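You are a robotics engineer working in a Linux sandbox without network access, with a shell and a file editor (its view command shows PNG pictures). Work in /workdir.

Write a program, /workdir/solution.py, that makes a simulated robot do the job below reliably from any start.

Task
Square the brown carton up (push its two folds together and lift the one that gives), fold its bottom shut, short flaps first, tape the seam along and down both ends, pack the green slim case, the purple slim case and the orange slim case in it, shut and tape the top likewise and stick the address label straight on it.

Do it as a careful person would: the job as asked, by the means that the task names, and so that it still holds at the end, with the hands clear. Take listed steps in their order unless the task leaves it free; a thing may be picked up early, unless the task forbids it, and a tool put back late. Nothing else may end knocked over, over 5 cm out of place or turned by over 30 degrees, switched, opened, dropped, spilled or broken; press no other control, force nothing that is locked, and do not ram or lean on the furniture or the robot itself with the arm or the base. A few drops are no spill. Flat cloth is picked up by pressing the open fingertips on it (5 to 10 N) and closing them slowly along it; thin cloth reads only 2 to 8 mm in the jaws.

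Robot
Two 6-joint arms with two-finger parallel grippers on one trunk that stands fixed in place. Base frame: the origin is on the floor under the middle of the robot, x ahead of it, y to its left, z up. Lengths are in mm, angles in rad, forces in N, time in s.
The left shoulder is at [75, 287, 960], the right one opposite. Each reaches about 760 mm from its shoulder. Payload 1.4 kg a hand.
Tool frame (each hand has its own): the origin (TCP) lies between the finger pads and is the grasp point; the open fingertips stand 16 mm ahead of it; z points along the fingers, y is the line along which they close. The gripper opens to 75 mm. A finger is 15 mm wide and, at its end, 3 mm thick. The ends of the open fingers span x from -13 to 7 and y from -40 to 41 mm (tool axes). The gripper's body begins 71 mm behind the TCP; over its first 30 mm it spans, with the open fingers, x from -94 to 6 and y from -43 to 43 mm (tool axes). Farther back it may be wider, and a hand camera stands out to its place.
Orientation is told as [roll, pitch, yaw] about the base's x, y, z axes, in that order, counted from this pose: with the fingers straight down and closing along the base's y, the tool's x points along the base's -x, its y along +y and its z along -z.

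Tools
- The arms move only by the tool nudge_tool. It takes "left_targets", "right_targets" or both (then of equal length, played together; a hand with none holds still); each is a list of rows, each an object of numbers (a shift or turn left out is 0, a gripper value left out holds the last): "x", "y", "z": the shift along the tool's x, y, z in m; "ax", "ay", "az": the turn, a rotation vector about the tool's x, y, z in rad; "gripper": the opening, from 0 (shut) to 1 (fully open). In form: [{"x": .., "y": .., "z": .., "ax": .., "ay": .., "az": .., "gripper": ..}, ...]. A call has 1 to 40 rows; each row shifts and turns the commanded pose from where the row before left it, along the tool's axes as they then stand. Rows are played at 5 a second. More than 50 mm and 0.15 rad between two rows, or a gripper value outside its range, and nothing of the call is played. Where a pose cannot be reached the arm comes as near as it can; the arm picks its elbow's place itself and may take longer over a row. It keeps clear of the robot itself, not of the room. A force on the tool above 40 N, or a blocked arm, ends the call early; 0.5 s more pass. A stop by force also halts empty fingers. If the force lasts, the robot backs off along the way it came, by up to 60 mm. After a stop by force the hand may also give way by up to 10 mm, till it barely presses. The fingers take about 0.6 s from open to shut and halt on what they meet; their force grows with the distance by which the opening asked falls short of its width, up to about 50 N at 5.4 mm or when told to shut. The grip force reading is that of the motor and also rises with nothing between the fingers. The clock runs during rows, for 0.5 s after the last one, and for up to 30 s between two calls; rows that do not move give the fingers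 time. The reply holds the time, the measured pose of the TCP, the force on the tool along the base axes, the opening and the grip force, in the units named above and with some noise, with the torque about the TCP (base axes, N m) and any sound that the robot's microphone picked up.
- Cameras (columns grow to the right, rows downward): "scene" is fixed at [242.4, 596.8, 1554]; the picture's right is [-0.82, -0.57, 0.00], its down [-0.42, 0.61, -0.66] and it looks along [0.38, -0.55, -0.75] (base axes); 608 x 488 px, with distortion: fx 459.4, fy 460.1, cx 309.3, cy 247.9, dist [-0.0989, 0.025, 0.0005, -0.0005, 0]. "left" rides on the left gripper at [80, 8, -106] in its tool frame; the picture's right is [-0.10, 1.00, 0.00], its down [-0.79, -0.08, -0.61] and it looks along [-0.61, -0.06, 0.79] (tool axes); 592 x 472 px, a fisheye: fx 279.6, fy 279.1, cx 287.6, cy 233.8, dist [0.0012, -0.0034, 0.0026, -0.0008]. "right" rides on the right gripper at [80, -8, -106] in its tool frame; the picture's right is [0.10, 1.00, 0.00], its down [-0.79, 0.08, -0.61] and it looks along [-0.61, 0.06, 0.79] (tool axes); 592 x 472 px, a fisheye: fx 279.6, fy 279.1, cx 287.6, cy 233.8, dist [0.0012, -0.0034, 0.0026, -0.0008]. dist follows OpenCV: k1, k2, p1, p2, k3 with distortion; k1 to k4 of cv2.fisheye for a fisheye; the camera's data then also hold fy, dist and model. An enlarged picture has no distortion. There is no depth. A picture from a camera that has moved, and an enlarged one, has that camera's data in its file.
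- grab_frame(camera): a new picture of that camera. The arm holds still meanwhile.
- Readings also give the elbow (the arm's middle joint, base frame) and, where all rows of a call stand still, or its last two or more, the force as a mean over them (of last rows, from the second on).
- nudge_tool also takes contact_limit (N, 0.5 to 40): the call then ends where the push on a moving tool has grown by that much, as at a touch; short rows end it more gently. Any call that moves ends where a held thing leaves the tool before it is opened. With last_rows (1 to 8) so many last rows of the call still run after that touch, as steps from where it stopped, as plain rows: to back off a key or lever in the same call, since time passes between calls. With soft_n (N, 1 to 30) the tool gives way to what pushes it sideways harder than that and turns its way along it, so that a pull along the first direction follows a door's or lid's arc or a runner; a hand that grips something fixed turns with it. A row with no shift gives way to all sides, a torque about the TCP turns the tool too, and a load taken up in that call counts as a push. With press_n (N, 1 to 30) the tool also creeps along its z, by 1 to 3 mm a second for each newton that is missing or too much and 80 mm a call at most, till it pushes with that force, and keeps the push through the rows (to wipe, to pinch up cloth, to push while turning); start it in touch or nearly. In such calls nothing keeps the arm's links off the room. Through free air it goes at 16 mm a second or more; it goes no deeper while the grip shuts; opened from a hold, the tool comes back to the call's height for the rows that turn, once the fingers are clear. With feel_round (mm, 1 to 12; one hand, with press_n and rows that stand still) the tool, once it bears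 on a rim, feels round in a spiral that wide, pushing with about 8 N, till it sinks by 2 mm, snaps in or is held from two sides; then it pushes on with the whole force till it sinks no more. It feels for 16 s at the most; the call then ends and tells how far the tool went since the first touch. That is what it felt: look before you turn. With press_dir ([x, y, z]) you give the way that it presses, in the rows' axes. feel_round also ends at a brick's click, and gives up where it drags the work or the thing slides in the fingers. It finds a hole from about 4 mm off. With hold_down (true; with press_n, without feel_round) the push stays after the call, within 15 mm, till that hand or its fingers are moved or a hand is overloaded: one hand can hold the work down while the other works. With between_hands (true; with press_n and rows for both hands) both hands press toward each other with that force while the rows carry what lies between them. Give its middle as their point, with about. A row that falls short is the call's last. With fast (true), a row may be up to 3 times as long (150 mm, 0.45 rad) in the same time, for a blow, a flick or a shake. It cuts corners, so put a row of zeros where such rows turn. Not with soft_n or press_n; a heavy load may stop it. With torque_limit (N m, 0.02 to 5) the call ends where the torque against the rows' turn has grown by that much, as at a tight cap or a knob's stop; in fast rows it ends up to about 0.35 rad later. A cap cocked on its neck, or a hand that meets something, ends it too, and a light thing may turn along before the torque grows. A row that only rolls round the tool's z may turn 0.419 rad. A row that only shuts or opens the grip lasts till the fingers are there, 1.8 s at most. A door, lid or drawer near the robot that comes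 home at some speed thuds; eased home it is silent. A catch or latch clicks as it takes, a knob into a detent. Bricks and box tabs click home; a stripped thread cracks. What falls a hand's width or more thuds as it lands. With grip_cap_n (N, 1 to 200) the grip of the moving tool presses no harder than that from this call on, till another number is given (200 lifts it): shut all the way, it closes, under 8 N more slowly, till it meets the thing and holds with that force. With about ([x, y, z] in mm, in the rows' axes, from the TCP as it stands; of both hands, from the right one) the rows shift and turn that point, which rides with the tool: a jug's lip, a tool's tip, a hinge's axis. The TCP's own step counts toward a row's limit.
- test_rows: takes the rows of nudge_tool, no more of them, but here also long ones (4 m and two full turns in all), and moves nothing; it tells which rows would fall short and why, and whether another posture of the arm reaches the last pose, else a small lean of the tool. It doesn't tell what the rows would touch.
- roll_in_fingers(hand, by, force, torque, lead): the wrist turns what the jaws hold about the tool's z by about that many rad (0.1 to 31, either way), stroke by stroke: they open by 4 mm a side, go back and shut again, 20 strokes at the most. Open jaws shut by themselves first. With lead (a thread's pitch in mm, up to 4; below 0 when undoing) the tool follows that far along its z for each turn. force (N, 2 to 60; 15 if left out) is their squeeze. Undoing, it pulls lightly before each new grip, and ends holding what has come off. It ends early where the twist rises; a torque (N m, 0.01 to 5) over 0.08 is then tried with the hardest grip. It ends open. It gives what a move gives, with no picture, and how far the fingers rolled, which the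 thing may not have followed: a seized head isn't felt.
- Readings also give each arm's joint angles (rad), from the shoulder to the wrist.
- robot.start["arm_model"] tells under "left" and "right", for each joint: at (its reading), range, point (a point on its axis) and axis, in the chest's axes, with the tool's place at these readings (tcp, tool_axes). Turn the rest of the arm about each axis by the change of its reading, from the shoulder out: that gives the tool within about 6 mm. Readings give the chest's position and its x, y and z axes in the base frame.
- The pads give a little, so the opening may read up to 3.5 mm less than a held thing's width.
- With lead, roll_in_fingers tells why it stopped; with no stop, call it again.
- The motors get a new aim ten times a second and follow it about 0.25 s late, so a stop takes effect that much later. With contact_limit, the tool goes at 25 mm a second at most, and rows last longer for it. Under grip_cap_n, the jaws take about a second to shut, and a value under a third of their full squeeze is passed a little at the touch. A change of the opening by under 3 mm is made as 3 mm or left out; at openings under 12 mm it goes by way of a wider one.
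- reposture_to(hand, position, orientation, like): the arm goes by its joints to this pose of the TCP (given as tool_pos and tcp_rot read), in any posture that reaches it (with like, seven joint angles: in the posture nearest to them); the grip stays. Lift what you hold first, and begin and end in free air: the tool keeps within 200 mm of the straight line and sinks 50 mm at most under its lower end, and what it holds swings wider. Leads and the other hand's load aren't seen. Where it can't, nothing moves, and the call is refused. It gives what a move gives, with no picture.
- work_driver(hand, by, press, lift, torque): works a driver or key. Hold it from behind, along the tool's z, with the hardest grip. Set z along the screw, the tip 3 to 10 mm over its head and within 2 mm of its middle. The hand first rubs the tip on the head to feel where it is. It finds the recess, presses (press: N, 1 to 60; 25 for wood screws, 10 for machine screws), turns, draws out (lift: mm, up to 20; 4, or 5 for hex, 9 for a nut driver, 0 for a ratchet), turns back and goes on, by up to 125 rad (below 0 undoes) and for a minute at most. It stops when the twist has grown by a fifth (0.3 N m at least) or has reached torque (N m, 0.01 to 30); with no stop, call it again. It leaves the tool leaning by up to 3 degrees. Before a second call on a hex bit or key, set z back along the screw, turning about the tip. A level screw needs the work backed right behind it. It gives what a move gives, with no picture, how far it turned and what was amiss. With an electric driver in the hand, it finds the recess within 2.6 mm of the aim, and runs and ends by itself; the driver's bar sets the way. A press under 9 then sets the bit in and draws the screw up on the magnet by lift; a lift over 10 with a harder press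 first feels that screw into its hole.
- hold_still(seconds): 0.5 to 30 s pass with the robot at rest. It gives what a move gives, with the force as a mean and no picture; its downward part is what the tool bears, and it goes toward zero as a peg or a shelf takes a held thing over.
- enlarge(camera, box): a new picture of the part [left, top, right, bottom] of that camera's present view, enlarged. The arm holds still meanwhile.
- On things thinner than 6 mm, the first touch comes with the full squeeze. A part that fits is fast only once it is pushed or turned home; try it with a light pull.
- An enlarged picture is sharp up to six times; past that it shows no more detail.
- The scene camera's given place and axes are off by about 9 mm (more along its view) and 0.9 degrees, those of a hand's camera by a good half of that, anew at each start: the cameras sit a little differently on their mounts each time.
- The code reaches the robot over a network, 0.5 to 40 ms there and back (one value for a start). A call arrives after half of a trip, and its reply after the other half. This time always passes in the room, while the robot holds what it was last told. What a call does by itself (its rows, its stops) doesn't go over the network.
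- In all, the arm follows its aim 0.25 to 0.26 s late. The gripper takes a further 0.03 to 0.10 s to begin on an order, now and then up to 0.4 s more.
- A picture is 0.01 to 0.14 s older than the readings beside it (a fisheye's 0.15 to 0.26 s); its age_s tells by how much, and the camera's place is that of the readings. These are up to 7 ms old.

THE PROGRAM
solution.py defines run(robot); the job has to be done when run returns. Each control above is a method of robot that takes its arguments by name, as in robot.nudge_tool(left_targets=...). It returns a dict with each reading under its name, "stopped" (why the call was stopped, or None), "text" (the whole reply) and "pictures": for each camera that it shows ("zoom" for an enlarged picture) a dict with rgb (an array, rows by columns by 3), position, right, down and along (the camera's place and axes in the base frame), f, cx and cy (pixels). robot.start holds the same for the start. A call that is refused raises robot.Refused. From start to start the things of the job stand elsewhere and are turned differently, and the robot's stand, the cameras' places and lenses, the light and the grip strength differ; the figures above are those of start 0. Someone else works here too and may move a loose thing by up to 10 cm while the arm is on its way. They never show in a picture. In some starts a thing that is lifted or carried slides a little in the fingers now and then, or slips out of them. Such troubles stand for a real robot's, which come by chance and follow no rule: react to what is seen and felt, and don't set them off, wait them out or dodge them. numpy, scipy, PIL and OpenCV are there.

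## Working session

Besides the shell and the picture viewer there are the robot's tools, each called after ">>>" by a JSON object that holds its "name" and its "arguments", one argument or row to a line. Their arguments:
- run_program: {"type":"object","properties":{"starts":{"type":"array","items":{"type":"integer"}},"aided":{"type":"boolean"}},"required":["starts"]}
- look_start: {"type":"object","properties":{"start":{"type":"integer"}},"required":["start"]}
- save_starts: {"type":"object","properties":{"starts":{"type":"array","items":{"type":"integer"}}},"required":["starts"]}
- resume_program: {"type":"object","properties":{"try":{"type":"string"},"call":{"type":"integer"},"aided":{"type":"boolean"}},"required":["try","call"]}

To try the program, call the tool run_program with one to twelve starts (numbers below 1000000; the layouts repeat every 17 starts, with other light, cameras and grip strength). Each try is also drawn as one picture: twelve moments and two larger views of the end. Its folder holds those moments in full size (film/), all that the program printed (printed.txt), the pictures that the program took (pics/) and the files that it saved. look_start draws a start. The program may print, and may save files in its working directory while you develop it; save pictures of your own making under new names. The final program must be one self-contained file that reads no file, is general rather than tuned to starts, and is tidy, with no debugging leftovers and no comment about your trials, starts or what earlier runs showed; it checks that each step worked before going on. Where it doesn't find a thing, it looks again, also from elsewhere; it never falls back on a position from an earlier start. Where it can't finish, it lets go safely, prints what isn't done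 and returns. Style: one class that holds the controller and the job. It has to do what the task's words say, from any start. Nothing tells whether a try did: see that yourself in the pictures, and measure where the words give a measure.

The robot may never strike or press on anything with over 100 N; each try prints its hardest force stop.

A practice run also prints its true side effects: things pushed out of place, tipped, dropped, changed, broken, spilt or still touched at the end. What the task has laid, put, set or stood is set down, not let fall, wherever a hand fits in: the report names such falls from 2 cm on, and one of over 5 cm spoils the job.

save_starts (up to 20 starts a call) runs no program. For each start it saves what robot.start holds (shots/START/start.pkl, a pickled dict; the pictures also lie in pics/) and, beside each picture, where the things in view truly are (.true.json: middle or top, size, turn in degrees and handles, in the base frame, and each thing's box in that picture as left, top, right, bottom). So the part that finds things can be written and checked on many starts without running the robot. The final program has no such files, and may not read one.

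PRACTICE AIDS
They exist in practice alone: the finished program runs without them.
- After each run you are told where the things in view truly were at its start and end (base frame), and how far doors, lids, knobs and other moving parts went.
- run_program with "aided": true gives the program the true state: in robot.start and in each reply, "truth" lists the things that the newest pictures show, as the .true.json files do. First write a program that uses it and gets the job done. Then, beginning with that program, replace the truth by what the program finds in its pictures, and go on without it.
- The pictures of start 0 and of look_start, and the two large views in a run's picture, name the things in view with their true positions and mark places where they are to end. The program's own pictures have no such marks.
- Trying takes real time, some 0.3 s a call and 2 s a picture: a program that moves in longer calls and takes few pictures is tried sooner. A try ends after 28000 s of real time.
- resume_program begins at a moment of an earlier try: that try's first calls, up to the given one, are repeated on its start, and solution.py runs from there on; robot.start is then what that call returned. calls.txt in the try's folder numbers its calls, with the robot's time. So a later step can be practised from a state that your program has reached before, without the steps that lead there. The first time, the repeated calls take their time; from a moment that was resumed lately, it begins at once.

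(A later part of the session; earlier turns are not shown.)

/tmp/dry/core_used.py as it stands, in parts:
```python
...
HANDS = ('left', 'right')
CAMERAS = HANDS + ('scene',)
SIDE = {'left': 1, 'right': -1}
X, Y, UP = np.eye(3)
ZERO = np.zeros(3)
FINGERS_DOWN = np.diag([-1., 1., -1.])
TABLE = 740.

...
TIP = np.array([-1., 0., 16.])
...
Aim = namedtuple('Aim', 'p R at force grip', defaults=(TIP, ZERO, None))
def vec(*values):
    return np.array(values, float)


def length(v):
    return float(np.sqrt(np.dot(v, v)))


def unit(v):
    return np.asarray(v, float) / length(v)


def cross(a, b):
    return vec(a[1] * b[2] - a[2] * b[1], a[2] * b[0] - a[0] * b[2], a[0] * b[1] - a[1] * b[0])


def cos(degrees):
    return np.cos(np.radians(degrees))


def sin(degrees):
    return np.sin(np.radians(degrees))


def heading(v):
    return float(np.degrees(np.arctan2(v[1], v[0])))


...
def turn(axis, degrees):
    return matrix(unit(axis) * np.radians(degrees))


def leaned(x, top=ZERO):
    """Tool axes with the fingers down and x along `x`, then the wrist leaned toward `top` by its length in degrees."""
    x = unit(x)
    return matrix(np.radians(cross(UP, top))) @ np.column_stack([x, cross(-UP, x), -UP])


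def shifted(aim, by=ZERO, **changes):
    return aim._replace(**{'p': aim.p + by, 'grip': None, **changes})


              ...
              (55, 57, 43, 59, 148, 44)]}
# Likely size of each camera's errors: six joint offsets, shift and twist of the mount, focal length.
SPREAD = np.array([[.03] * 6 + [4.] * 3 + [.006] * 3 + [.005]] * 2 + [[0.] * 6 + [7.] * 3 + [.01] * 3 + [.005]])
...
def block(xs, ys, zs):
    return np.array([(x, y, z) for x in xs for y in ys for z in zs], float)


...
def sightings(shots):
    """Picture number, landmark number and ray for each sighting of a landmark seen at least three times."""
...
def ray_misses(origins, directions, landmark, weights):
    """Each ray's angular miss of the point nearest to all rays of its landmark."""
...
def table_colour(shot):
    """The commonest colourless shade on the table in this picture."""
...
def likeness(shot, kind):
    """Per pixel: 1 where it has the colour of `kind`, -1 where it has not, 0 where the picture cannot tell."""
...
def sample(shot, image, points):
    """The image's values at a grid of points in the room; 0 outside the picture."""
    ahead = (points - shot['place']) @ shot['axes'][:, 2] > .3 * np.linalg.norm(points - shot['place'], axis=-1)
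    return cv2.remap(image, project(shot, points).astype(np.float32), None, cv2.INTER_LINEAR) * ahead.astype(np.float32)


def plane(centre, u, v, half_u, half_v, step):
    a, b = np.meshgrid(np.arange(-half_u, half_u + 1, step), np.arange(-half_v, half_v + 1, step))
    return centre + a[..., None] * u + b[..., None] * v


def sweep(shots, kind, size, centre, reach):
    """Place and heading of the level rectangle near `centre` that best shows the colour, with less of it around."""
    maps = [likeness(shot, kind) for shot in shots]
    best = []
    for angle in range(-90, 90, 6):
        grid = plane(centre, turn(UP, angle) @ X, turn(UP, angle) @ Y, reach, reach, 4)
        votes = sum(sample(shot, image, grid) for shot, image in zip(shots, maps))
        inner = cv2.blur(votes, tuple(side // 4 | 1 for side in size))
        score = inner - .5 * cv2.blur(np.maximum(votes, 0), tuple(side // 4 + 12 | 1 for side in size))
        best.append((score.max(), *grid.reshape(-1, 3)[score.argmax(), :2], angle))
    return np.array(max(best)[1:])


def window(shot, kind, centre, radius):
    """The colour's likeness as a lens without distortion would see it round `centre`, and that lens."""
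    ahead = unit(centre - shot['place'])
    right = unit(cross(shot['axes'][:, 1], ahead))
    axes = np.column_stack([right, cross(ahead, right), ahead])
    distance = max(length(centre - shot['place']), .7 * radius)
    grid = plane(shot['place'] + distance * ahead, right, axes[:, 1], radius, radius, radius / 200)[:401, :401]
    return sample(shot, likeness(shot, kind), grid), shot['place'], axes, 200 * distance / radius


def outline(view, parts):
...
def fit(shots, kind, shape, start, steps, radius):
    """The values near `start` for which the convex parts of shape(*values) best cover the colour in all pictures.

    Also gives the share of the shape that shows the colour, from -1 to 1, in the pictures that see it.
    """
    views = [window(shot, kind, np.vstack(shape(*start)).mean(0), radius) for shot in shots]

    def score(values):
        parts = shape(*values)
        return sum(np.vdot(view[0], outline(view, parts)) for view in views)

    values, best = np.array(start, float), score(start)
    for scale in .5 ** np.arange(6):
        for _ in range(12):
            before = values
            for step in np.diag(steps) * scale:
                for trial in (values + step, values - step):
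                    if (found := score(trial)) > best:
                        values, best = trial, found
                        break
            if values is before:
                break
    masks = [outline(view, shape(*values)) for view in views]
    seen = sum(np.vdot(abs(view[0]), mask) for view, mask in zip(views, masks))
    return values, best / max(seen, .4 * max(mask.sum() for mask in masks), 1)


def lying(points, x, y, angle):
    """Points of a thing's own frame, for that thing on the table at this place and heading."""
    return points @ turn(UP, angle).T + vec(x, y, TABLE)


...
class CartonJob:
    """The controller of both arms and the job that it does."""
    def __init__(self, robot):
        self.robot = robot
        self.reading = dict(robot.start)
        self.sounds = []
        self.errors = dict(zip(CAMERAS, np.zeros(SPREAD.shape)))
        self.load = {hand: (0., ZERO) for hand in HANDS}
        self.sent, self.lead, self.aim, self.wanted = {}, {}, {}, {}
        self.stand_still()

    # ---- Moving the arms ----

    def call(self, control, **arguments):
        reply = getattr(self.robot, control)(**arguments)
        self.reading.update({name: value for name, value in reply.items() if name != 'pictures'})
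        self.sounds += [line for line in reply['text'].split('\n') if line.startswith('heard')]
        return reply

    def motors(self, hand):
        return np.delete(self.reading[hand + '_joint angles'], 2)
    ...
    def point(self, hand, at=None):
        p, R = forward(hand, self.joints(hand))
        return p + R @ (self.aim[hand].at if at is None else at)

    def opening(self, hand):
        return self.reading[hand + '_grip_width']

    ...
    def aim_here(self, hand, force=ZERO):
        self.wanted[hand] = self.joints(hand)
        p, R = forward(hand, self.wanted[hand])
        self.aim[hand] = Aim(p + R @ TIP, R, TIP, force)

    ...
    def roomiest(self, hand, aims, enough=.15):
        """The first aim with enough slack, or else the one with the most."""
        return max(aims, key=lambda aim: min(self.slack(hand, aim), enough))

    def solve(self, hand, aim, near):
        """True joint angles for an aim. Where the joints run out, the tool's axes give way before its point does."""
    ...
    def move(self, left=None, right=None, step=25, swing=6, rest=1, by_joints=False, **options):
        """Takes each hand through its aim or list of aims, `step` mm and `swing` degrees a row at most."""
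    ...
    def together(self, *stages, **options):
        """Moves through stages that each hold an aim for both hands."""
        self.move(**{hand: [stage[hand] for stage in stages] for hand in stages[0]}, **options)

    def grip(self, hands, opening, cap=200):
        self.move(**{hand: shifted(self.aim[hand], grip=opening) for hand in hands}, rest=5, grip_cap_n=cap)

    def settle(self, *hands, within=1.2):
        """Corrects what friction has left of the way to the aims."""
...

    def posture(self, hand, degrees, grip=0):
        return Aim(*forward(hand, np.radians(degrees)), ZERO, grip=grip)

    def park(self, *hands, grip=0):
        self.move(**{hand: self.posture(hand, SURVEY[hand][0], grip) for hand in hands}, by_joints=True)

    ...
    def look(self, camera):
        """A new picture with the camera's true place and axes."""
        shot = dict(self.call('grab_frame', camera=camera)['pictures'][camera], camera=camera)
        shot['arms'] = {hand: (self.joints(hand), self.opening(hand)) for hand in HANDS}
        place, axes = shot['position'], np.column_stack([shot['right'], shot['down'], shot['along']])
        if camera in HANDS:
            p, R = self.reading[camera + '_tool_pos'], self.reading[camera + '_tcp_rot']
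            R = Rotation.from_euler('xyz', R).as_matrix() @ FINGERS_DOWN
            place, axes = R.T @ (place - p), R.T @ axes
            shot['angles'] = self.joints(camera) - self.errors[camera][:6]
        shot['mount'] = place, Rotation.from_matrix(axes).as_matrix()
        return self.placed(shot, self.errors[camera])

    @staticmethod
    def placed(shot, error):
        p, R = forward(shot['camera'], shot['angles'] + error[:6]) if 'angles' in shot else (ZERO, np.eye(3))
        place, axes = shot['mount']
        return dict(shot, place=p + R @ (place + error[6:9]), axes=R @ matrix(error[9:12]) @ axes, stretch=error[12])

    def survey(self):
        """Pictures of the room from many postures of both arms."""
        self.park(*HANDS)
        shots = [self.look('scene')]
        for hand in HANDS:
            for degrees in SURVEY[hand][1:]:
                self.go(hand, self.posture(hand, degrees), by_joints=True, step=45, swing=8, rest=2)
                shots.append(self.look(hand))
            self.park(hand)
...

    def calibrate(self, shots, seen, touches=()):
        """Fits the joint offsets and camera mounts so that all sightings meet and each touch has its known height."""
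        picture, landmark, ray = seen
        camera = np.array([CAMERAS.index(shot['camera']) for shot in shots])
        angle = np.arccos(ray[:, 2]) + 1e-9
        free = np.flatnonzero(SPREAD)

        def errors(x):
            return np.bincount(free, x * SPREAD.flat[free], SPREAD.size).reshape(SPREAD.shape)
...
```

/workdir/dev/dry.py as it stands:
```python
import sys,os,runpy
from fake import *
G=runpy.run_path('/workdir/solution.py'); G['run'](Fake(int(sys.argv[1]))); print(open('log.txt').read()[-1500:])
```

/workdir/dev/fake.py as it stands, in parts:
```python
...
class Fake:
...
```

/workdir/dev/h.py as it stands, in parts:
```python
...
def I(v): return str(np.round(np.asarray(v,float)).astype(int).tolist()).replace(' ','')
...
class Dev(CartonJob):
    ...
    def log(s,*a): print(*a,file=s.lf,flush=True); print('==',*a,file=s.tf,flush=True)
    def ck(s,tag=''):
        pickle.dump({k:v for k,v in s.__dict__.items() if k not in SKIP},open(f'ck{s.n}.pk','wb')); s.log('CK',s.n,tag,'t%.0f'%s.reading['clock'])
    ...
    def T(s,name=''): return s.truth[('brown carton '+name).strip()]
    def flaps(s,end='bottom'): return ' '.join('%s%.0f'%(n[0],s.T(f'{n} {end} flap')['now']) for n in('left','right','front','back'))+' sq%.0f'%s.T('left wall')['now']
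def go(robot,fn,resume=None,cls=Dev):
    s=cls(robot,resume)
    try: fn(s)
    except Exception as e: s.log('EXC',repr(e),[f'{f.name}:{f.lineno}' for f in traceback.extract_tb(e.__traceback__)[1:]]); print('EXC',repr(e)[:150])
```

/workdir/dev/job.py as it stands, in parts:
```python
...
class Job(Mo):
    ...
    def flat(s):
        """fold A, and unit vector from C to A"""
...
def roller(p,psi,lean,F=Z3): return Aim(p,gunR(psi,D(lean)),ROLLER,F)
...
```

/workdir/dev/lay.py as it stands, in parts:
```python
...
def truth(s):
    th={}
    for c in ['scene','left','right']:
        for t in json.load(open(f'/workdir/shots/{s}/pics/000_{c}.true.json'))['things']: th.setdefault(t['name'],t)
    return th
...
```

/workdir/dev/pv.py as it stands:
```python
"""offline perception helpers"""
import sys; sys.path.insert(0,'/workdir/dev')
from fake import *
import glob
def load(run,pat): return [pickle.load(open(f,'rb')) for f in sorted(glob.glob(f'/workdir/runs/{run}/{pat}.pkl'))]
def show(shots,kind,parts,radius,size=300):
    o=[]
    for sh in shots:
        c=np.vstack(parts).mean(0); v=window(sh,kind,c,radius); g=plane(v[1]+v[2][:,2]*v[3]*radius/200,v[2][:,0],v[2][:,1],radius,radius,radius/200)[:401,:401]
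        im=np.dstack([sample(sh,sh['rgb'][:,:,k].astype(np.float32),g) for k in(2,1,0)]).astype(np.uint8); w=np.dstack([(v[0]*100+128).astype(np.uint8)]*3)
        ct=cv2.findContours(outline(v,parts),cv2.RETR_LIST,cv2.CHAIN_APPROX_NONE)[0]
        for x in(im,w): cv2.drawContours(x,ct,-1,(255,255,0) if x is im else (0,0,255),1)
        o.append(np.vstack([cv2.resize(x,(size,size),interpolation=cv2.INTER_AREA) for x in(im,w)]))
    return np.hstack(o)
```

```bash
cd /workdir
python3 - <<'E'
s=open('src/4_motion.py').read()
a=s.index("    def calibrate("); 
s=s[:a]+'''    def calibrate(self):
        """Fits the joint offsets and camera mounts so that all sightings of each landmark meet."""
        shots = self.survey()
        picture, landmark, ray = sightings(shots)
        camera = np.array([CAMERAS.index(shot['camera']) for shot in shots])
        angle = np.arccos(ray[:, 2]) + 1e-9
        free = np.flatnonzero(SPREAD)

        def errors(x):
            return np.bincount(free, x * SPREAD.flat[free], SPREAD.size).reshape(SPREAD.shape)

        def misses(x, weights):
            error = errors(x)
            views = [self.placed(shot, error[c]) for shot, c in zip(shots, camera)]
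            wide = angle * (1 + error[camera[picture], 12])
            local = np.column_stack([ray[:, :2] * (np.sin(wide) / np.sin(angle))[:, None], np.cos(wide)])
            directions = (np.array([view['axes'] for view in views])[picture] @ local[:, :, None])[:, :, 0]
            return ray_misses(np.array([view['place'] for view in views])[picture], directions, landmark, weights ** 2)

        def residuals(x, weights, scale):
            return np.r_[(misses(x, weights) * weights[:, None]).ravel() / (5 * scale), x]

        x, weights = np.zeros(len(free)), np.ones(len(ray))
        for scale in np.geomspace(.04, .002, 12):
            for _ in range(3):
                miss = np.linalg.norm(misses(x, weights), axis=1)
                weights = 1 / (1 + (miss / (2 * scale)) ** 2)
            now = residuals(x, weights, scale)
            J = np.array([residuals(x + 1e-3 * nudge, weights, scale) - now for nudge in np.eye(len(x))]).T * 1e3
            x = x - np.linalg.solve(J.T @ J, J.T @ now)
        self.require(np.median(miss) < .005, 'the cameras could not be calibrated')
        self.errors = dict(zip(CAMERAS, errors(x)))
        for hand in HANDS:
            self.aim_here(hand)
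        self.greys = {camera: table_colour(self.look(camera)) for camera in CAMERAS}
'''
s=s.replace("        self.load = {hand: (0., ZERO) for hand in HANDS}\n","        self.greys, self.places, self.table = {}, {}, TABLE\n        self.load = {hand: (0., ZERO) for hand in HANDS}\n")
s=s.replace("['pictures'][camera], camera=camera)","['pictures'][camera], camera=camera, table=self.greys.get(camera))")
s=s.replace("    # ---- Moving the arms ----\n","""    @staticmethod
    def require(condition, trouble):
        if not condition:
            raise RuntimeError(trouble)

    # ---- Moving the arms ----
""")
s=s.replace("    def posture(self",'''    def touch(self, aims, way, force, search=24):
        """Moves each hand on from its aim along `way` till it is held back, and presses there with `force`."""
        going = dict(aims)
        for depth in range(4, search + 1, 5):
            self.move(**{hand: shifted(aim, way * depth) for hand, aim in going.items()}, step=8)
            going = {hand: aim for hand, aim in going.items() if (self.aim[hand].p - self.point(hand)) @ way < 3.5}
            if not going:
                break
        self.require(not going, 'a hand did not meet what it reached for')
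        self.move(**{hand: shifted(aim, way * ((self.point(hand) - aim.p) @ way), force=aim.force + way * force)
                     for hand, aim in aims.items()})

    def posture(self''')
open('src/4_motion.py','w').write(s)
s=open('src/2_shapes.py').read()
a=s.index("def sweep("); b=s.index("def window(")
s=s[:a]+'''def sweep(shots, kind, size, centre, reach):
    """Middle and heading of the level rectangle near `centre` that best shows the colour, with none of it around."""
    maps = [likeness(shot, kind) for shot in shots]
    inner, outer = (tuple(side // 4 + rim | 1 for side in size) for rim in (0, 10))
    best = []
    for angle in range(-90, 90, 6):
        grid = plane(centre, *turn(UP, angle)[:, :2].T, reach, reach, 4)
        votes = sum(sample(shot, image, grid) for shot, image in zip(shots, maps))
        within, around = (cv2.boxFilter(np.maximum(votes, 0), -1, box, normalize=False) for box in (inner, outer))
        score = cv2.blur(votes, inner) - (around - within) / (np.prod(outer) - np.prod(inner))
        best.append((score.max(), *grid.reshape(-1, 3)[score.argmax()], angle))
    return np.array(max(best)[1:])


'''+s[b:]
s=s.replace("for step in np.diag(steps) * scale:","for step in np.diag(steps)[np.nonzero(steps)] * scale:")
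a=s.index("def lying(")
s=s[:a]+'''def lying(points, x, y, z, angle):
    """Points of a thing's own frame, for that thing at this place and heading."""
    return points @ turn(UP, angle).T + vec(x, y, z)


def axes_of(place):
    """A thing's origin, and the level directions along and across its heading."""
    return vec(*place[:3]), *turn(UP, place[3])[:, :2].T


def disc(x, y, radius, zs):
    return np.array([(x + radius * cos(t), y + radius * sin(t), z) for t in range(0, 360, 20) for z in zs])


def carton_panels(centre, u, v, w, upper=(0, 0, 0, 0), lower=(0, 0, 0, 0)):
    """Walls and flaps of the carton, whose axis is w; the flaps' angles are those at +u, -u, +v and -v."""
    panels = []
    walls = ((u, 113, v, 88, 47), (-u, 113, v, 88, 47), (v, 88, u, 113, 50.5), (-v, 88, u, 113, 50.5))
    for (out, away, along, half, high), *angles in zip(walls, upper, lower):
        edge = centre + out * away + np.outer((-1, 1), along) * half
        hinge = centre + out * away + np.outer((-1, 1), along) * (half - 9)
        panels.append(np.vstack([edge + w * high, edge - w * high]))
        for end, angle in zip((w, -w), angles):
            panels.append(np.vstack([hinge + end * high, hinge + end * (high + 86 * cos(angle)) - out * 86 * sin(angle)]))
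    return panels


def flat_shape(*place):
    return [lying(block((-135.5, 135.5), (-194, 194), (1, 10)), *place)]


def tube_shape(x, y, z, angle, lean, *upper):
    """The open carton lying on a short wall, its long walls leaning to the left by `lean`."""
    foot, ahead, v = axes_of((x, y, z, angle))
    u = UP * cos(lean) + v * sin(lean)
    return carton_panels(foot + 113 * u, u, v, -ahead)


def standing_shape(x, y, z, angle, lower, *upper):
    """The carton with its axis upright, z being the height of its walls' middle."""
    middle, u, v = axes_of((x, y, z, angle))
    return carton_panels(middle, u, v, UP, upper, (lower,) * 4)


def case_shape(*place):
    halves = (77, 18, 11), (69, 26, 11), (69, 18, 19), (73.5, 22.5, 15.5)
    return [lying(np.vstack([block((-a, a), (-b, b), (19 - c, 19 + c)) for a, b, c in halves]), *place)]


def gun_shape(*place):
    """The tape gun's red parts, handle and hub; its origin is under the handle's middle and it heads for its roller."""
    return [lying(block((-62, 62), (-11, 11), (17, 41)), *place), lying(disc(126, 25, 37, (55, 57)), *place)]


def label_shape(*place):
    return [lying(block((-57, 57), (-38, 38), (75,)), *place)]


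# Colour, shape, size and height of the patch to search for, and the radius that holds the thing.
THINGS = {'flat carton': ('card', flat_shape, (271, 386), 8, 280), 'tape gun': ('red', gun_shape, (124, 24), 35, 190),
          'address label': ('white', label_shape, (114, 76), 75, 110),
          **{colour + ' case': (colour, case_shape, (150, 50), 25, 130) for colour in ('green', 'purple', 'orange')}}
CASES = ('green case', 'purple case', 'orange case')
'''
open('src/2_shapes.py','w').write(s)
E
cat > src/5_find.py <<'E'

    # ---- Finding things ----

    def looks(self, cameras=CAMERAS):
        return [self.look(camera) for camera in cameras]

    def spot(self, name, shots, near=None):
        """Place and heading of a thing on the table, or None if these pictures do not show it."""
        kind, shape, size, height, radius = THINGS[name]
        centre, reach = (vec(500, 100, 0), 560) if near is None else (vec(*near[:2], 0), radius + 110)
        guess = sweep(shots, kind, size, centre + UP * (self.table + height), reach) - (0, 0, height, 0)
        fits = [fit(shots, kind, shape, guess + (0, 0, 0, flip), (6, 6, 2, 3), radius)
                for flip in ((0, 180) if shape is gun_shape else (0,))]
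        place, quality = max(fits, key=lambda found: found[1])
        return place if quality > .5 and abs(place[2] - self.table) < 25 else None

    def find(self, name, shots=None, free=HANDS):
        """Where a thing lies now; the free hands look from elsewhere if it does not show."""
        place = self.spot(name, shots or self.looks(), self.places.get(name))
        for degrees in LOOKOUTS:
            if place is None:
                self.retreat(*free)
                self.move(**{hand: self.posture(hand, degrees, None) for hand in free}, by_joints=True, rest=2)
                place = self.spot(name, self.looks())
        self.require(place is not None, f'the {name} was not found')
        self.places[name] = place
        return place

    def retreat(self, *hands, height=260):
        """Lifts these hands straight up till they pass over all that stands on the table."""
        for hand in hands:
            self.aim_here(hand)
        low = {hand: self.table + height - self.point(hand)[2] for hand in hands}
        if any(rise > 0 for rise in low.values()):
            self.move(**{hand: shifted(self.aim[hand], UP * rise) for hand, rise in low.items() if rise > 0})

    def come_to(self, find, hover):
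        """Takes the hands to hover(place) and looks again, till the thing is still where they went."""
        place = find()
        for _ in range(4):
            self.move(**hover(place), by_joints=True, rest=2)
            earlier, place = place, find()
            if length(place[:2] - earlier[:2]) < 15:
                return place
        raise RuntimeError('a thing kept moving')

    def follow(self, shape, guess, steps, cameras=CAMERAS):
        """The values of the carton's shape near those expected, or None if the pictures show no such shape."""
        shots = self.looks(cameras)
        values, quality = fit(shots, 'card', shape, guess, steps, 290)
        return values if quality > .85 and leftover(shots, shape(*values)) < .06 else None
E
cat >> src/2_shapes.py <<'E'


def leftover(shots, parts):
    """The share of card that shows just outside these parts."""
    outside = inside = 0
    for shot in shots:
        view = window(shot, 'card', np.vstack(parts).mean(0), 290)
        mask = outline(view, parts)
        rim = cv2.dilate(mask, np.ones((41, 41))) - cv2.dilate(mask, np.ones((7, 7)))
        outside, inside = outside + np.vdot(view[0] > .5, rim > 0).astype(int) * 0 + ((view[0] > .5) & (rim > 0)).sum(), inside + ((view[0] > .5) & (mask > 0)).sum()
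    return outside / max(inside, 1)
E
python3 - <<'E'
s=open('/workdir/src/2_shapes.py').read()
a=s.index("        outside, inside = outside + np.vdot"); b=s.index("    return outside / max")
s=s[:a]+"        outside += (view[0][rim > 0] > .5).sum()\n        inside += (view[0][mask > 0] > .5).sum()\n"+s[b:]
s=s.replace("def tube_shape(x, y, z, angle, lean, *upper):","def tube_shape(x, y, z, angle, lean):")
open('/workdir/src/2_shapes.py','w').write(s)
s=open('/workdir/src/1_vision.py').read()
s=s.replace("# Likely size","# Further postures from which either hand looks for what did not show.\nLOOKOUTS = (-25, -38, 128, 62, 78, -30), (5, 5, 95, 62, 85, 0), (35, 0, 95, 70, 105, 40)\n# Likely size")
open('/workdir/src/1_vision.py','w').write(s)
E
cat > src/6_open.py <<'E'

    # ---- Squaring the carton and standing it up ----

    def take_stock(self):
        """Finds all things, and chooses where between them the carton is worked on."""
        shots = self.looks()
        for name in THINGS:
            self.find(name, shots)
        self.table = self.places['flat carton'][2]

    def room(self):
        """The free stretch of y between the things on the right and the tape gun, where the carton will be."""
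        right = np.vstack([case_shape(*self.places[name])[0] for name in CASES]
                          + [lying(block((-57, 86), (-60, 60), (0,)), *self.places['address label'])])
        left = np.vstack([gun_shape(*self.places['tape gun'])[0], lying(disc(126, 25, 54, (0,)), *self.places['tape gun'])])
        return right[right[:, 0] < WORK_X + 150, 1].max(initial=-130), left[:, 1].min()

    def work_place(self):
        return vec(WORK_X, max(self.room()[0] + 175, 80), self.table, WORK_HEADING)

    @staticmethod
    def tilted(hand, across, tilt, pitch):
        """Fingers down and closing along `across`, the wrist leaned to the hand's own side and back."""
        ahead = cross(across, UP)
        return turn(across, -pitch) @ leaned(-ahead, across * SIDE[hand] * tilt)

    def drag_flat(self):
        """Slides the flat carton by two fingertips to where there is room at both of its folds."""
        right, left = self.room()
        goal = vec(WORK_X + 20, min(right + 275, (right + left) / 2 + 10), self.table, 0)

        def tips(place, height=0., force=ZERO):
            middle, ahead, across = axes_of(place)
            middle[2] = self.table + 10 + height
            return {hand: Aim(middle + across * offset - ahead * 35, self.tilted(hand, across, 20, 18), force=force, grip=0)
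                    for hand, offset in (('left', 160), ('right', -60))}

        for _ in range(4):
            place = self.find('flat carton')
            if length(place[:2] - goal[:2]) < 14 and abs(place[3]) < 4:
                return
            place = self.come_to(lambda: self.find('flat carton'), lambda found: tips(found, 70))
            self.together(tips(place, 8))
            self.touch(tips(place), -UP, 6)
            starts = {hand: self.point(hand) - aim.p for hand, aim in tips(place).items()}
            path = [tips(place + share * (goal - place), force=-6 * UP) for share in (.33, .67, 1)]
            pull = {hand: path[-1][hand].p - aim.p for hand, aim in tips(place).items()}
            self.together(*({hand: shifted(aim, starts[hand], force=aim.force + 2.5 * pull[hand] / (length(pull[hand]) + 10))
                             for hand, aim in stage.items()} for stage in path), step=10)
            self.lift_off(*HANDS)
            self.places['flat carton'] = goal
            self.park(*HANDS)
        raise RuntimeError('the flat carton could not be slid into place')

    def lift_off(self, *hands, height=60):
        """Eases these hands' push where they are and lifts them."""
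        eased = {hand: Aim(self.point(hand), self.aim[hand].R, self.aim[hand].at) for hand in hands}
        self.move(**{hand: [aim, shifted(aim, UP * height)] for hand, aim in eased.items()}, step=15)

    def square(self):
        """Pushes the two folds together, lifts the right one as it gives, and bends the creases past square."""
        gap = 19
        jig = vec(-1, gap / 2 + 2.2, 16)
        rest = (gap + 4.4) * sin(23)

        def at_folds(place, wide, height=0., squeeze=0., down=0.):
            middle, _, across = axes_of(place)
            middle[2] = self.table + height
            return {'left': Aim(middle + across * (196 + wide) + UP, self.tilted('left', across, 22, 0), TIP,
                                -across * squeeze - UP * down, 0),
                    'right': Aim(middle - across * (196 + wide) + UP * rest, self.tilted('right', across, 23, 0), jig,
                                 across * squeeze - UP * down, gap)}

        place = self.come_to(lambda: self.find('flat carton'), lambda found: at_folds(found, 12, 70))
        across = axes_of(place)[2]
        self.together(at_folds(place, 12, 10))
        self.settle(*HANDS, within=2.5)
        self.touch(at_folds(place, 12), -UP, 3)
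        floor = {hand: self.point(hand)[2] - aim.p[2] for hand, aim in at_folds(place, 0).items()}
        self.together({hand: shifted(aim, UP * floor[hand]) for hand, aim in at_folds(place, -2, 0, 4, 3).items()}, step=5)
        self.table += np.mean(list(floor.values()))
        left, right = self.point('left'), self.point('right')
        self.require(abs((left - right) @ across - 392) < 12, 'the fingertips missed the folds')
        for squeeze in (9, 16):
            self.move(**{hand: shifted(self.aim[hand], p=p, force=-SIDE[hand] * squeeze * across - 4 * UP)
                         for hand, p in zip(HANDS, (left, right))})
            self.require((self.point('left') - self.point('right')) @ across > 355, 'a fingertip slipped off its fold')
        crease = (left + right) / 2 - 25 * across
        crease[2] = right[2] - 6
        slide = self.work_place()[1] + 85 - crease[1]

        def opened(angle, rocked, squeeze, left_tilt, right_tilt, slid):
            """The folds of the carton opened by `angle` and rocked to the right about its lower crease."""
            origin = crease + across * slide * slid
            a = origin + 217 * (across * cos(rocked) + UP * sin(rocked))
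            c = origin + 168 * (UP * sin(angle - rocked) - across * cos(angle - rocked))
            c[2] = max(c[2], right[2])
            force = unit(c - a) * squeeze
            pitches = range(0, 50, 5) if angle > 20 else (0,)
            return {'left': self.roomiest('left', [Aim(a, self.tilted('left', across, left_tilt, pitch), TIP,
                                                       force - UP * (1 if rocked else 3)) for pitch in pitches]),
                    'right': self.roomiest('right', [Aim(c, self.tilted('right', across, right_tilt, pitch), jig,
                                                         -force - UP * (rocked > 0)) for pitch in pitches])}

        self.together(opened(8, 0, 16, 22, 23, 0), opened(15, 0, 15, 22, 28, 0), step=7)
        self.require(all(length(self.point(hand) - self.aim[hand].p) < 22 for hand in HANDS), 'the fold did not rise')
        self.together(*(opened(*stage) for stage in ((25, 0, 11, 22, 35, 0), (40, 8, 8, 30, 42, .1), (60, 24, 6, 45, 50, .3),
                                                     (90, 38, 4.5, 55, 55, .6), (110, 45, 4, 60, 58, .8),
                                                     (128, 50, 4, 62, 60, 1))), step=10)
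        self.call('hold_still', seconds=22)
        self.together(opened(108, 46, 1.5, 60, 55, 1), opened(106, 75, 1.5, 52, 45, 1), opened(102, 100, 1, 45, 38, 1), step=10)
        left, right = (self.aim[hand]._replace(force=ZERO) for hand in HANDS)
        self.move([shifted(left, 25 * (across + UP)), shifted(left, 130 * across + 30 * UP, R=self.tilted('left', across, 45, 25))],
                  [shifted(right, 5 * UP - 15 * across), shifted(right, 90 * UP - 50 * across)], step=12)
        self.park(*HANDS)
        self.places['tube'] = vec(*(crease + across * (slide - 85))[:2], self.table, place[3], 0)
        self.require(abs(self.find_tube()[4]) < 14, 'the carton did not stay square')

    def find_tube(self):
        place = self.follow(tube_shape, self.places['tube'], (30, 30, 0, 5, 5))
        self.require(place is not None, 'the carton does not lie open')
        self.places['tube'] = place
        return place

    def by_flaps(self, x, y, angle, raised, pitch, up=0., back=0., wide=86., grip=None):
        """Both hands at the long flaps' ends, the carton being raised from lying (0) to standing (90)."""
        end, ahead, across = axes_of((x, y, self.table + up + 262 * sin(raised) + 168 * cos(raised), angle))
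        end -= back * (ahead * cos(raised) - UP * sin(raised))
        return {hand: Aim(end + SIDE[hand] * wide * across, leaned(-ahead, (pitch - 90) * ahead), ZERO, grip=grip) for hand in HANDS}

    def stand_up(self):
        """Takes the lying carton by the long flaps that face the robot and raises them in two strokes."""

        def start(place):
            foot, ahead, across = axes_of(place[:4])
            return vec(*(foot - 127 * ahead + 168 * sin(place[4]) * across)[:2], place[3])

        first = start(self.come_to(self.find_tube, lambda found: self.by_flaps(*start(found), 0, 40, 45, 32, 130, 44)))
        goal, u, _ = axes_of(self.work_place())
        last = vec(*(goal + 55 * u)[:2], WORK_HEADING)
        half = vec(first[0] + 27, (first[1] + last[1]) / 2, first[2] / 2)
        self.together(self.by_flaps(*first, 0, 25, back=32))
        self.settle(*HANDS, within=2.5)
        self.together(self.by_flaps(*first, 0, 25), step=12)
        self.grip_flaps(*HANDS)
        self.together(*(self.by_flaps(*(first + share * (half - first)), 45 * share, 25 + 43 * share, up)
                        for share, up in ((.33, 5), (.67, 8), (1, 0))), step=15)
        for hand in HANDS:
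            self.grip([hand], 16)
            self.go(hand, self.by_flaps(*half, 45, 25)[hand])
            self.grip_flaps(hand)
        self.together(*(self.by_flaps(*(half + share * (last - half)), 45 + 45 * share, 25 + 43 * share, up)
                        for share, up in ((.33, 10), (.67, 12), (1, 12), (1, -2))), step=15)
        self.grip(HANDS, 40)
        self.together(self.by_flaps(*last, 90, 60, back=55))
        self.park(*HANDS)

    def grip_flaps(self, *hands):
        self.grip(hands, 0, 20)
        self.require(all(self.opening(hand) > 1 for hand in hands), 'a hand missed its flap')
E
sed -i 's/^TABLE = 740.$/TABLE = 740.\nWORK_X, WORK_HEADING = 420., 28./' src/0_geometry.py
python3 - <<'E'
s=open('/workdir/dev/h.py').read()
s=s.replace("def go(robot",'''    def spot(s,name,shots,near=None):
        p=CartonJob.spot(s,name,shots,near); tn={'flat carton':'brown carton','tape gun':'red tape gun'}.get(name,name.replace(' case',' slim case')); t=s.truth.get(tn); o=''
        if t and p is not None:
            c=vec(*t['centre']); yaw=t['yaw']
            if name=='flat carton': c=c+turn(UP,yaw)@vec(85,0,0)
            if name=='tape gun': c=c+turn(UP,yaw)@vec(-91,-16,0)
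            if name in('flat carton','address label'): yaw+=90
            o='d'+I([*(p[:2]-c[:2]),(p[3]-yaw+90)%180-90])
        print('spot',name,None if p is None else I(p),o,'q%.2f'%QL[-1],file=s.tf if p is not None else s.lf,flush=True); return p
    def follow(s,shape,guess,steps,*a,**k):
        p=CartonJob.follow(s,shape,guess,steps,*a,**k); print('follow',shape.__name__,None if p is None else I(p),'q%.2f l%.3f'%(QL[-1],LL[-1]),s.box(),file=s.tf if p is not None else s.lf,flush=True); return p
    def box(s):
        try:
            f,k,l,r=(vec(*s.T(n)['centre']) for n in('','back wall','left wall','right wall')); c=(f+k+l+r)/4; v=f-k; v*=np.sign(v[1])
            return 'TRUE '+I([*c,heading(v)-90])+' B '+s.flaps()+' T '+s.flaps('top')[:-5]
        except KeyError: return 'TRUE ?'
import core_used as _C
QL=[0];LL=[0]; _fit,_lo=_C.fit,_C.leftover
def _f(*a,**k):
    r=_fit(*a,**k); QL.append(r[1]); return r
def _l(*a,**k):
    r=_lo(*a,**k); LL.append(r); return r
_C.fit,_C.leftover=_f,_l
def steps(s,*names):
    for n in names:
        getattr(s,n)(); s.ck(n+' '+s.box())
def go(robot''')
s=s.replace("""s.T(f'{n} {end} flap')['now'])""","""s.truth.get(f'brown carton {n} {end} flap',{'now':-99})['now'])""")
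open('/workdir/dev/h.py','w').write(s)
E
cat > solution.py <<'E'
import sys; sys.path.insert(0,'/workdir/dev')
from h import *
def main(s):
    s.nopics=1; s.calibrate(); s.nopics=0
    steps(s,'take_stock'); s.log({k[:6]:I(v) for k,v in s.places.items()},I(s.room()))
    steps(s,'drag_flat','square','stand_up')
    s.follow(standing_shape,vec(*s.work_place(),0,0,0,0,0)+vec(0,0,136.5,0,0,0,0,0,0),(30,30,0,5,0,6,6,6,6)); s.ck(s.box())
def run(robot): go(robot,main)
E
cat > /tmp/t.py <<'E'
from pv import *
from lay import truth
for n in range(17):
    s=Dev(Fake(n)); s.nopics=1; s.greys={c:table_colour(s.look(c)) for c in CAMERAS}; S=s.looks(); s.truth=truth(n); open('trace.txt','w')
    o=[]
    for name in THINGS:
        import io; s.tf=s.lf=io.StringIO(); s.spot(name,S); o.append(name[:3]+' '+' '.join(s.tf.getvalue().split()[-2:]))
    print(n,' | '.join(o))
E
dev/py /tmp/t.py
```

```text
0 fla d[18,-8,0] q0.96 | tap None q-0.20 | add d[12,-3,-1] q0.99 | gre d[12,-14,0] q0.82 | pur d[15,-4,1] q0.80 | ora d[14,-9,0] q0.55
1 fla d[3,5,1] q0.93 | tap [431,405,727,19] q-0.08 | add None q0.88 | gre d[-4,-1,-3] q0.52 | pur None q0.47 | ora None q0.37
2 fla d[4,19,2] q0.87 | tap None q-0.04 | add d[22,6,-2] q0.75 | gre d[7,18,3] q0.72 | pur d[6,14,0] q0.82 | ora d[12,11,-1] q0.64
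3 fla d[0,-2,2] q0.89 | tap [425,344,749,16] q-0.15 | add d[3,-2,1] q0.92 | gre d[6,4,0] q0.75 | pur d[2,5,2] q0.89 | ora d[1,4,2] q0.67
4 fla d[3,-16,0] q0.94 | tap [393,443,724,11] q-0.10 | add d[6,-24,-1] q1.00 | gre d[1,-19,-2] q0.74 | pur d[-1,-20,2] q0.79 | ora d[-2,-22,-4] q0.68
5 fla d[5,-4,1] q0.88 | tap [414,455,758,18] q-0.06 | add None q0.35 | gre d[7,-1,4] q0.76 | pur d[12,0,5] q0.77 | ora d[13,-9,8] q0.84
6 fla d[3,6,1] q0.91 | tap [356,451,749,20] q-0.13 | add d[-10,-3,-1] q0.71 | gre d[10,2,0] q0.75 | pur d[11,4,3] q0.84 | ora d[6,5,3] q0.52
7 fla d[-6,3,0] q0.93 | tap [331,415,726,11] q0.09 | add None q0.50 | gre d[0,-3,2] q0.65 | pur d[-6,-2,5] q0.51 | ora None q0.37
8 fla d[17,19,-8] q0.67 | tap None q0.31 | add d[-43,265,-50] q0.92 | gre d[3,19,-2] q0.57 | pur d[1,21,-2] q0.86 | ora d[18,21,-1] q0.93
9 fla d[6,4,2] q0.91 | tap [521,422,747,18] q-0.06 | add d[27,-26,1] q0.89 | gre d[17,10,4] q0.69 | pur d[20,6,6] q0.66 | ora None q0.43
10 fla [466,92,740,-24] q0.90 | tap None q-0.13 | add None q0.41 | gre None q0.48 | pur d[-9,5,-3] q0.55 | ora None q0.46
11 fla d[24,18,0] q0.91 | tap None q0.05 | add d[29,20,0] q0.91 | gre d[13,8,0] q0.76 | pur d[28,10,0] q0.92 | ora d[32,10,2] q0.70
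12 fla d[9,-19,2] q0.89 | tap [432,436,724,22] q-0.19 | add d[68,587,-60] q0.58 | gre None q0.33 | pur None q0.24 | ora None q0.34
13 fla d[-9,-14,-1] q0.80 | tap None q-0.09 | add d[16,-40,1] q0.57 | gre d[-1,-3,4] q0.74 | pur d[-1,-6,6] q0.80 | ora None q0.35
14 fla d[-11,4,1] q0.92 | tap d[-3,8,-1] q-0.10 | add d[10,-3,0] q0.67 | gre d[1,-1,3] q0.62 | pur d[-10,3,8] q0.58 | ora None q0.16
15 fla d[-3,-8,-2] q0.86 | tap None q-0.36 | add d[5,1065,73] q0.55 | gre None q0.43 | pur None q0.59 | ora None q0.39
16 fla d[14,-18,0] q0.88 | tap [448,392,750,12] q-0.22 | add d[32,-38,0] q0.79 | gre None q0.43 | pur None q0.34 | ora None q0.22
```

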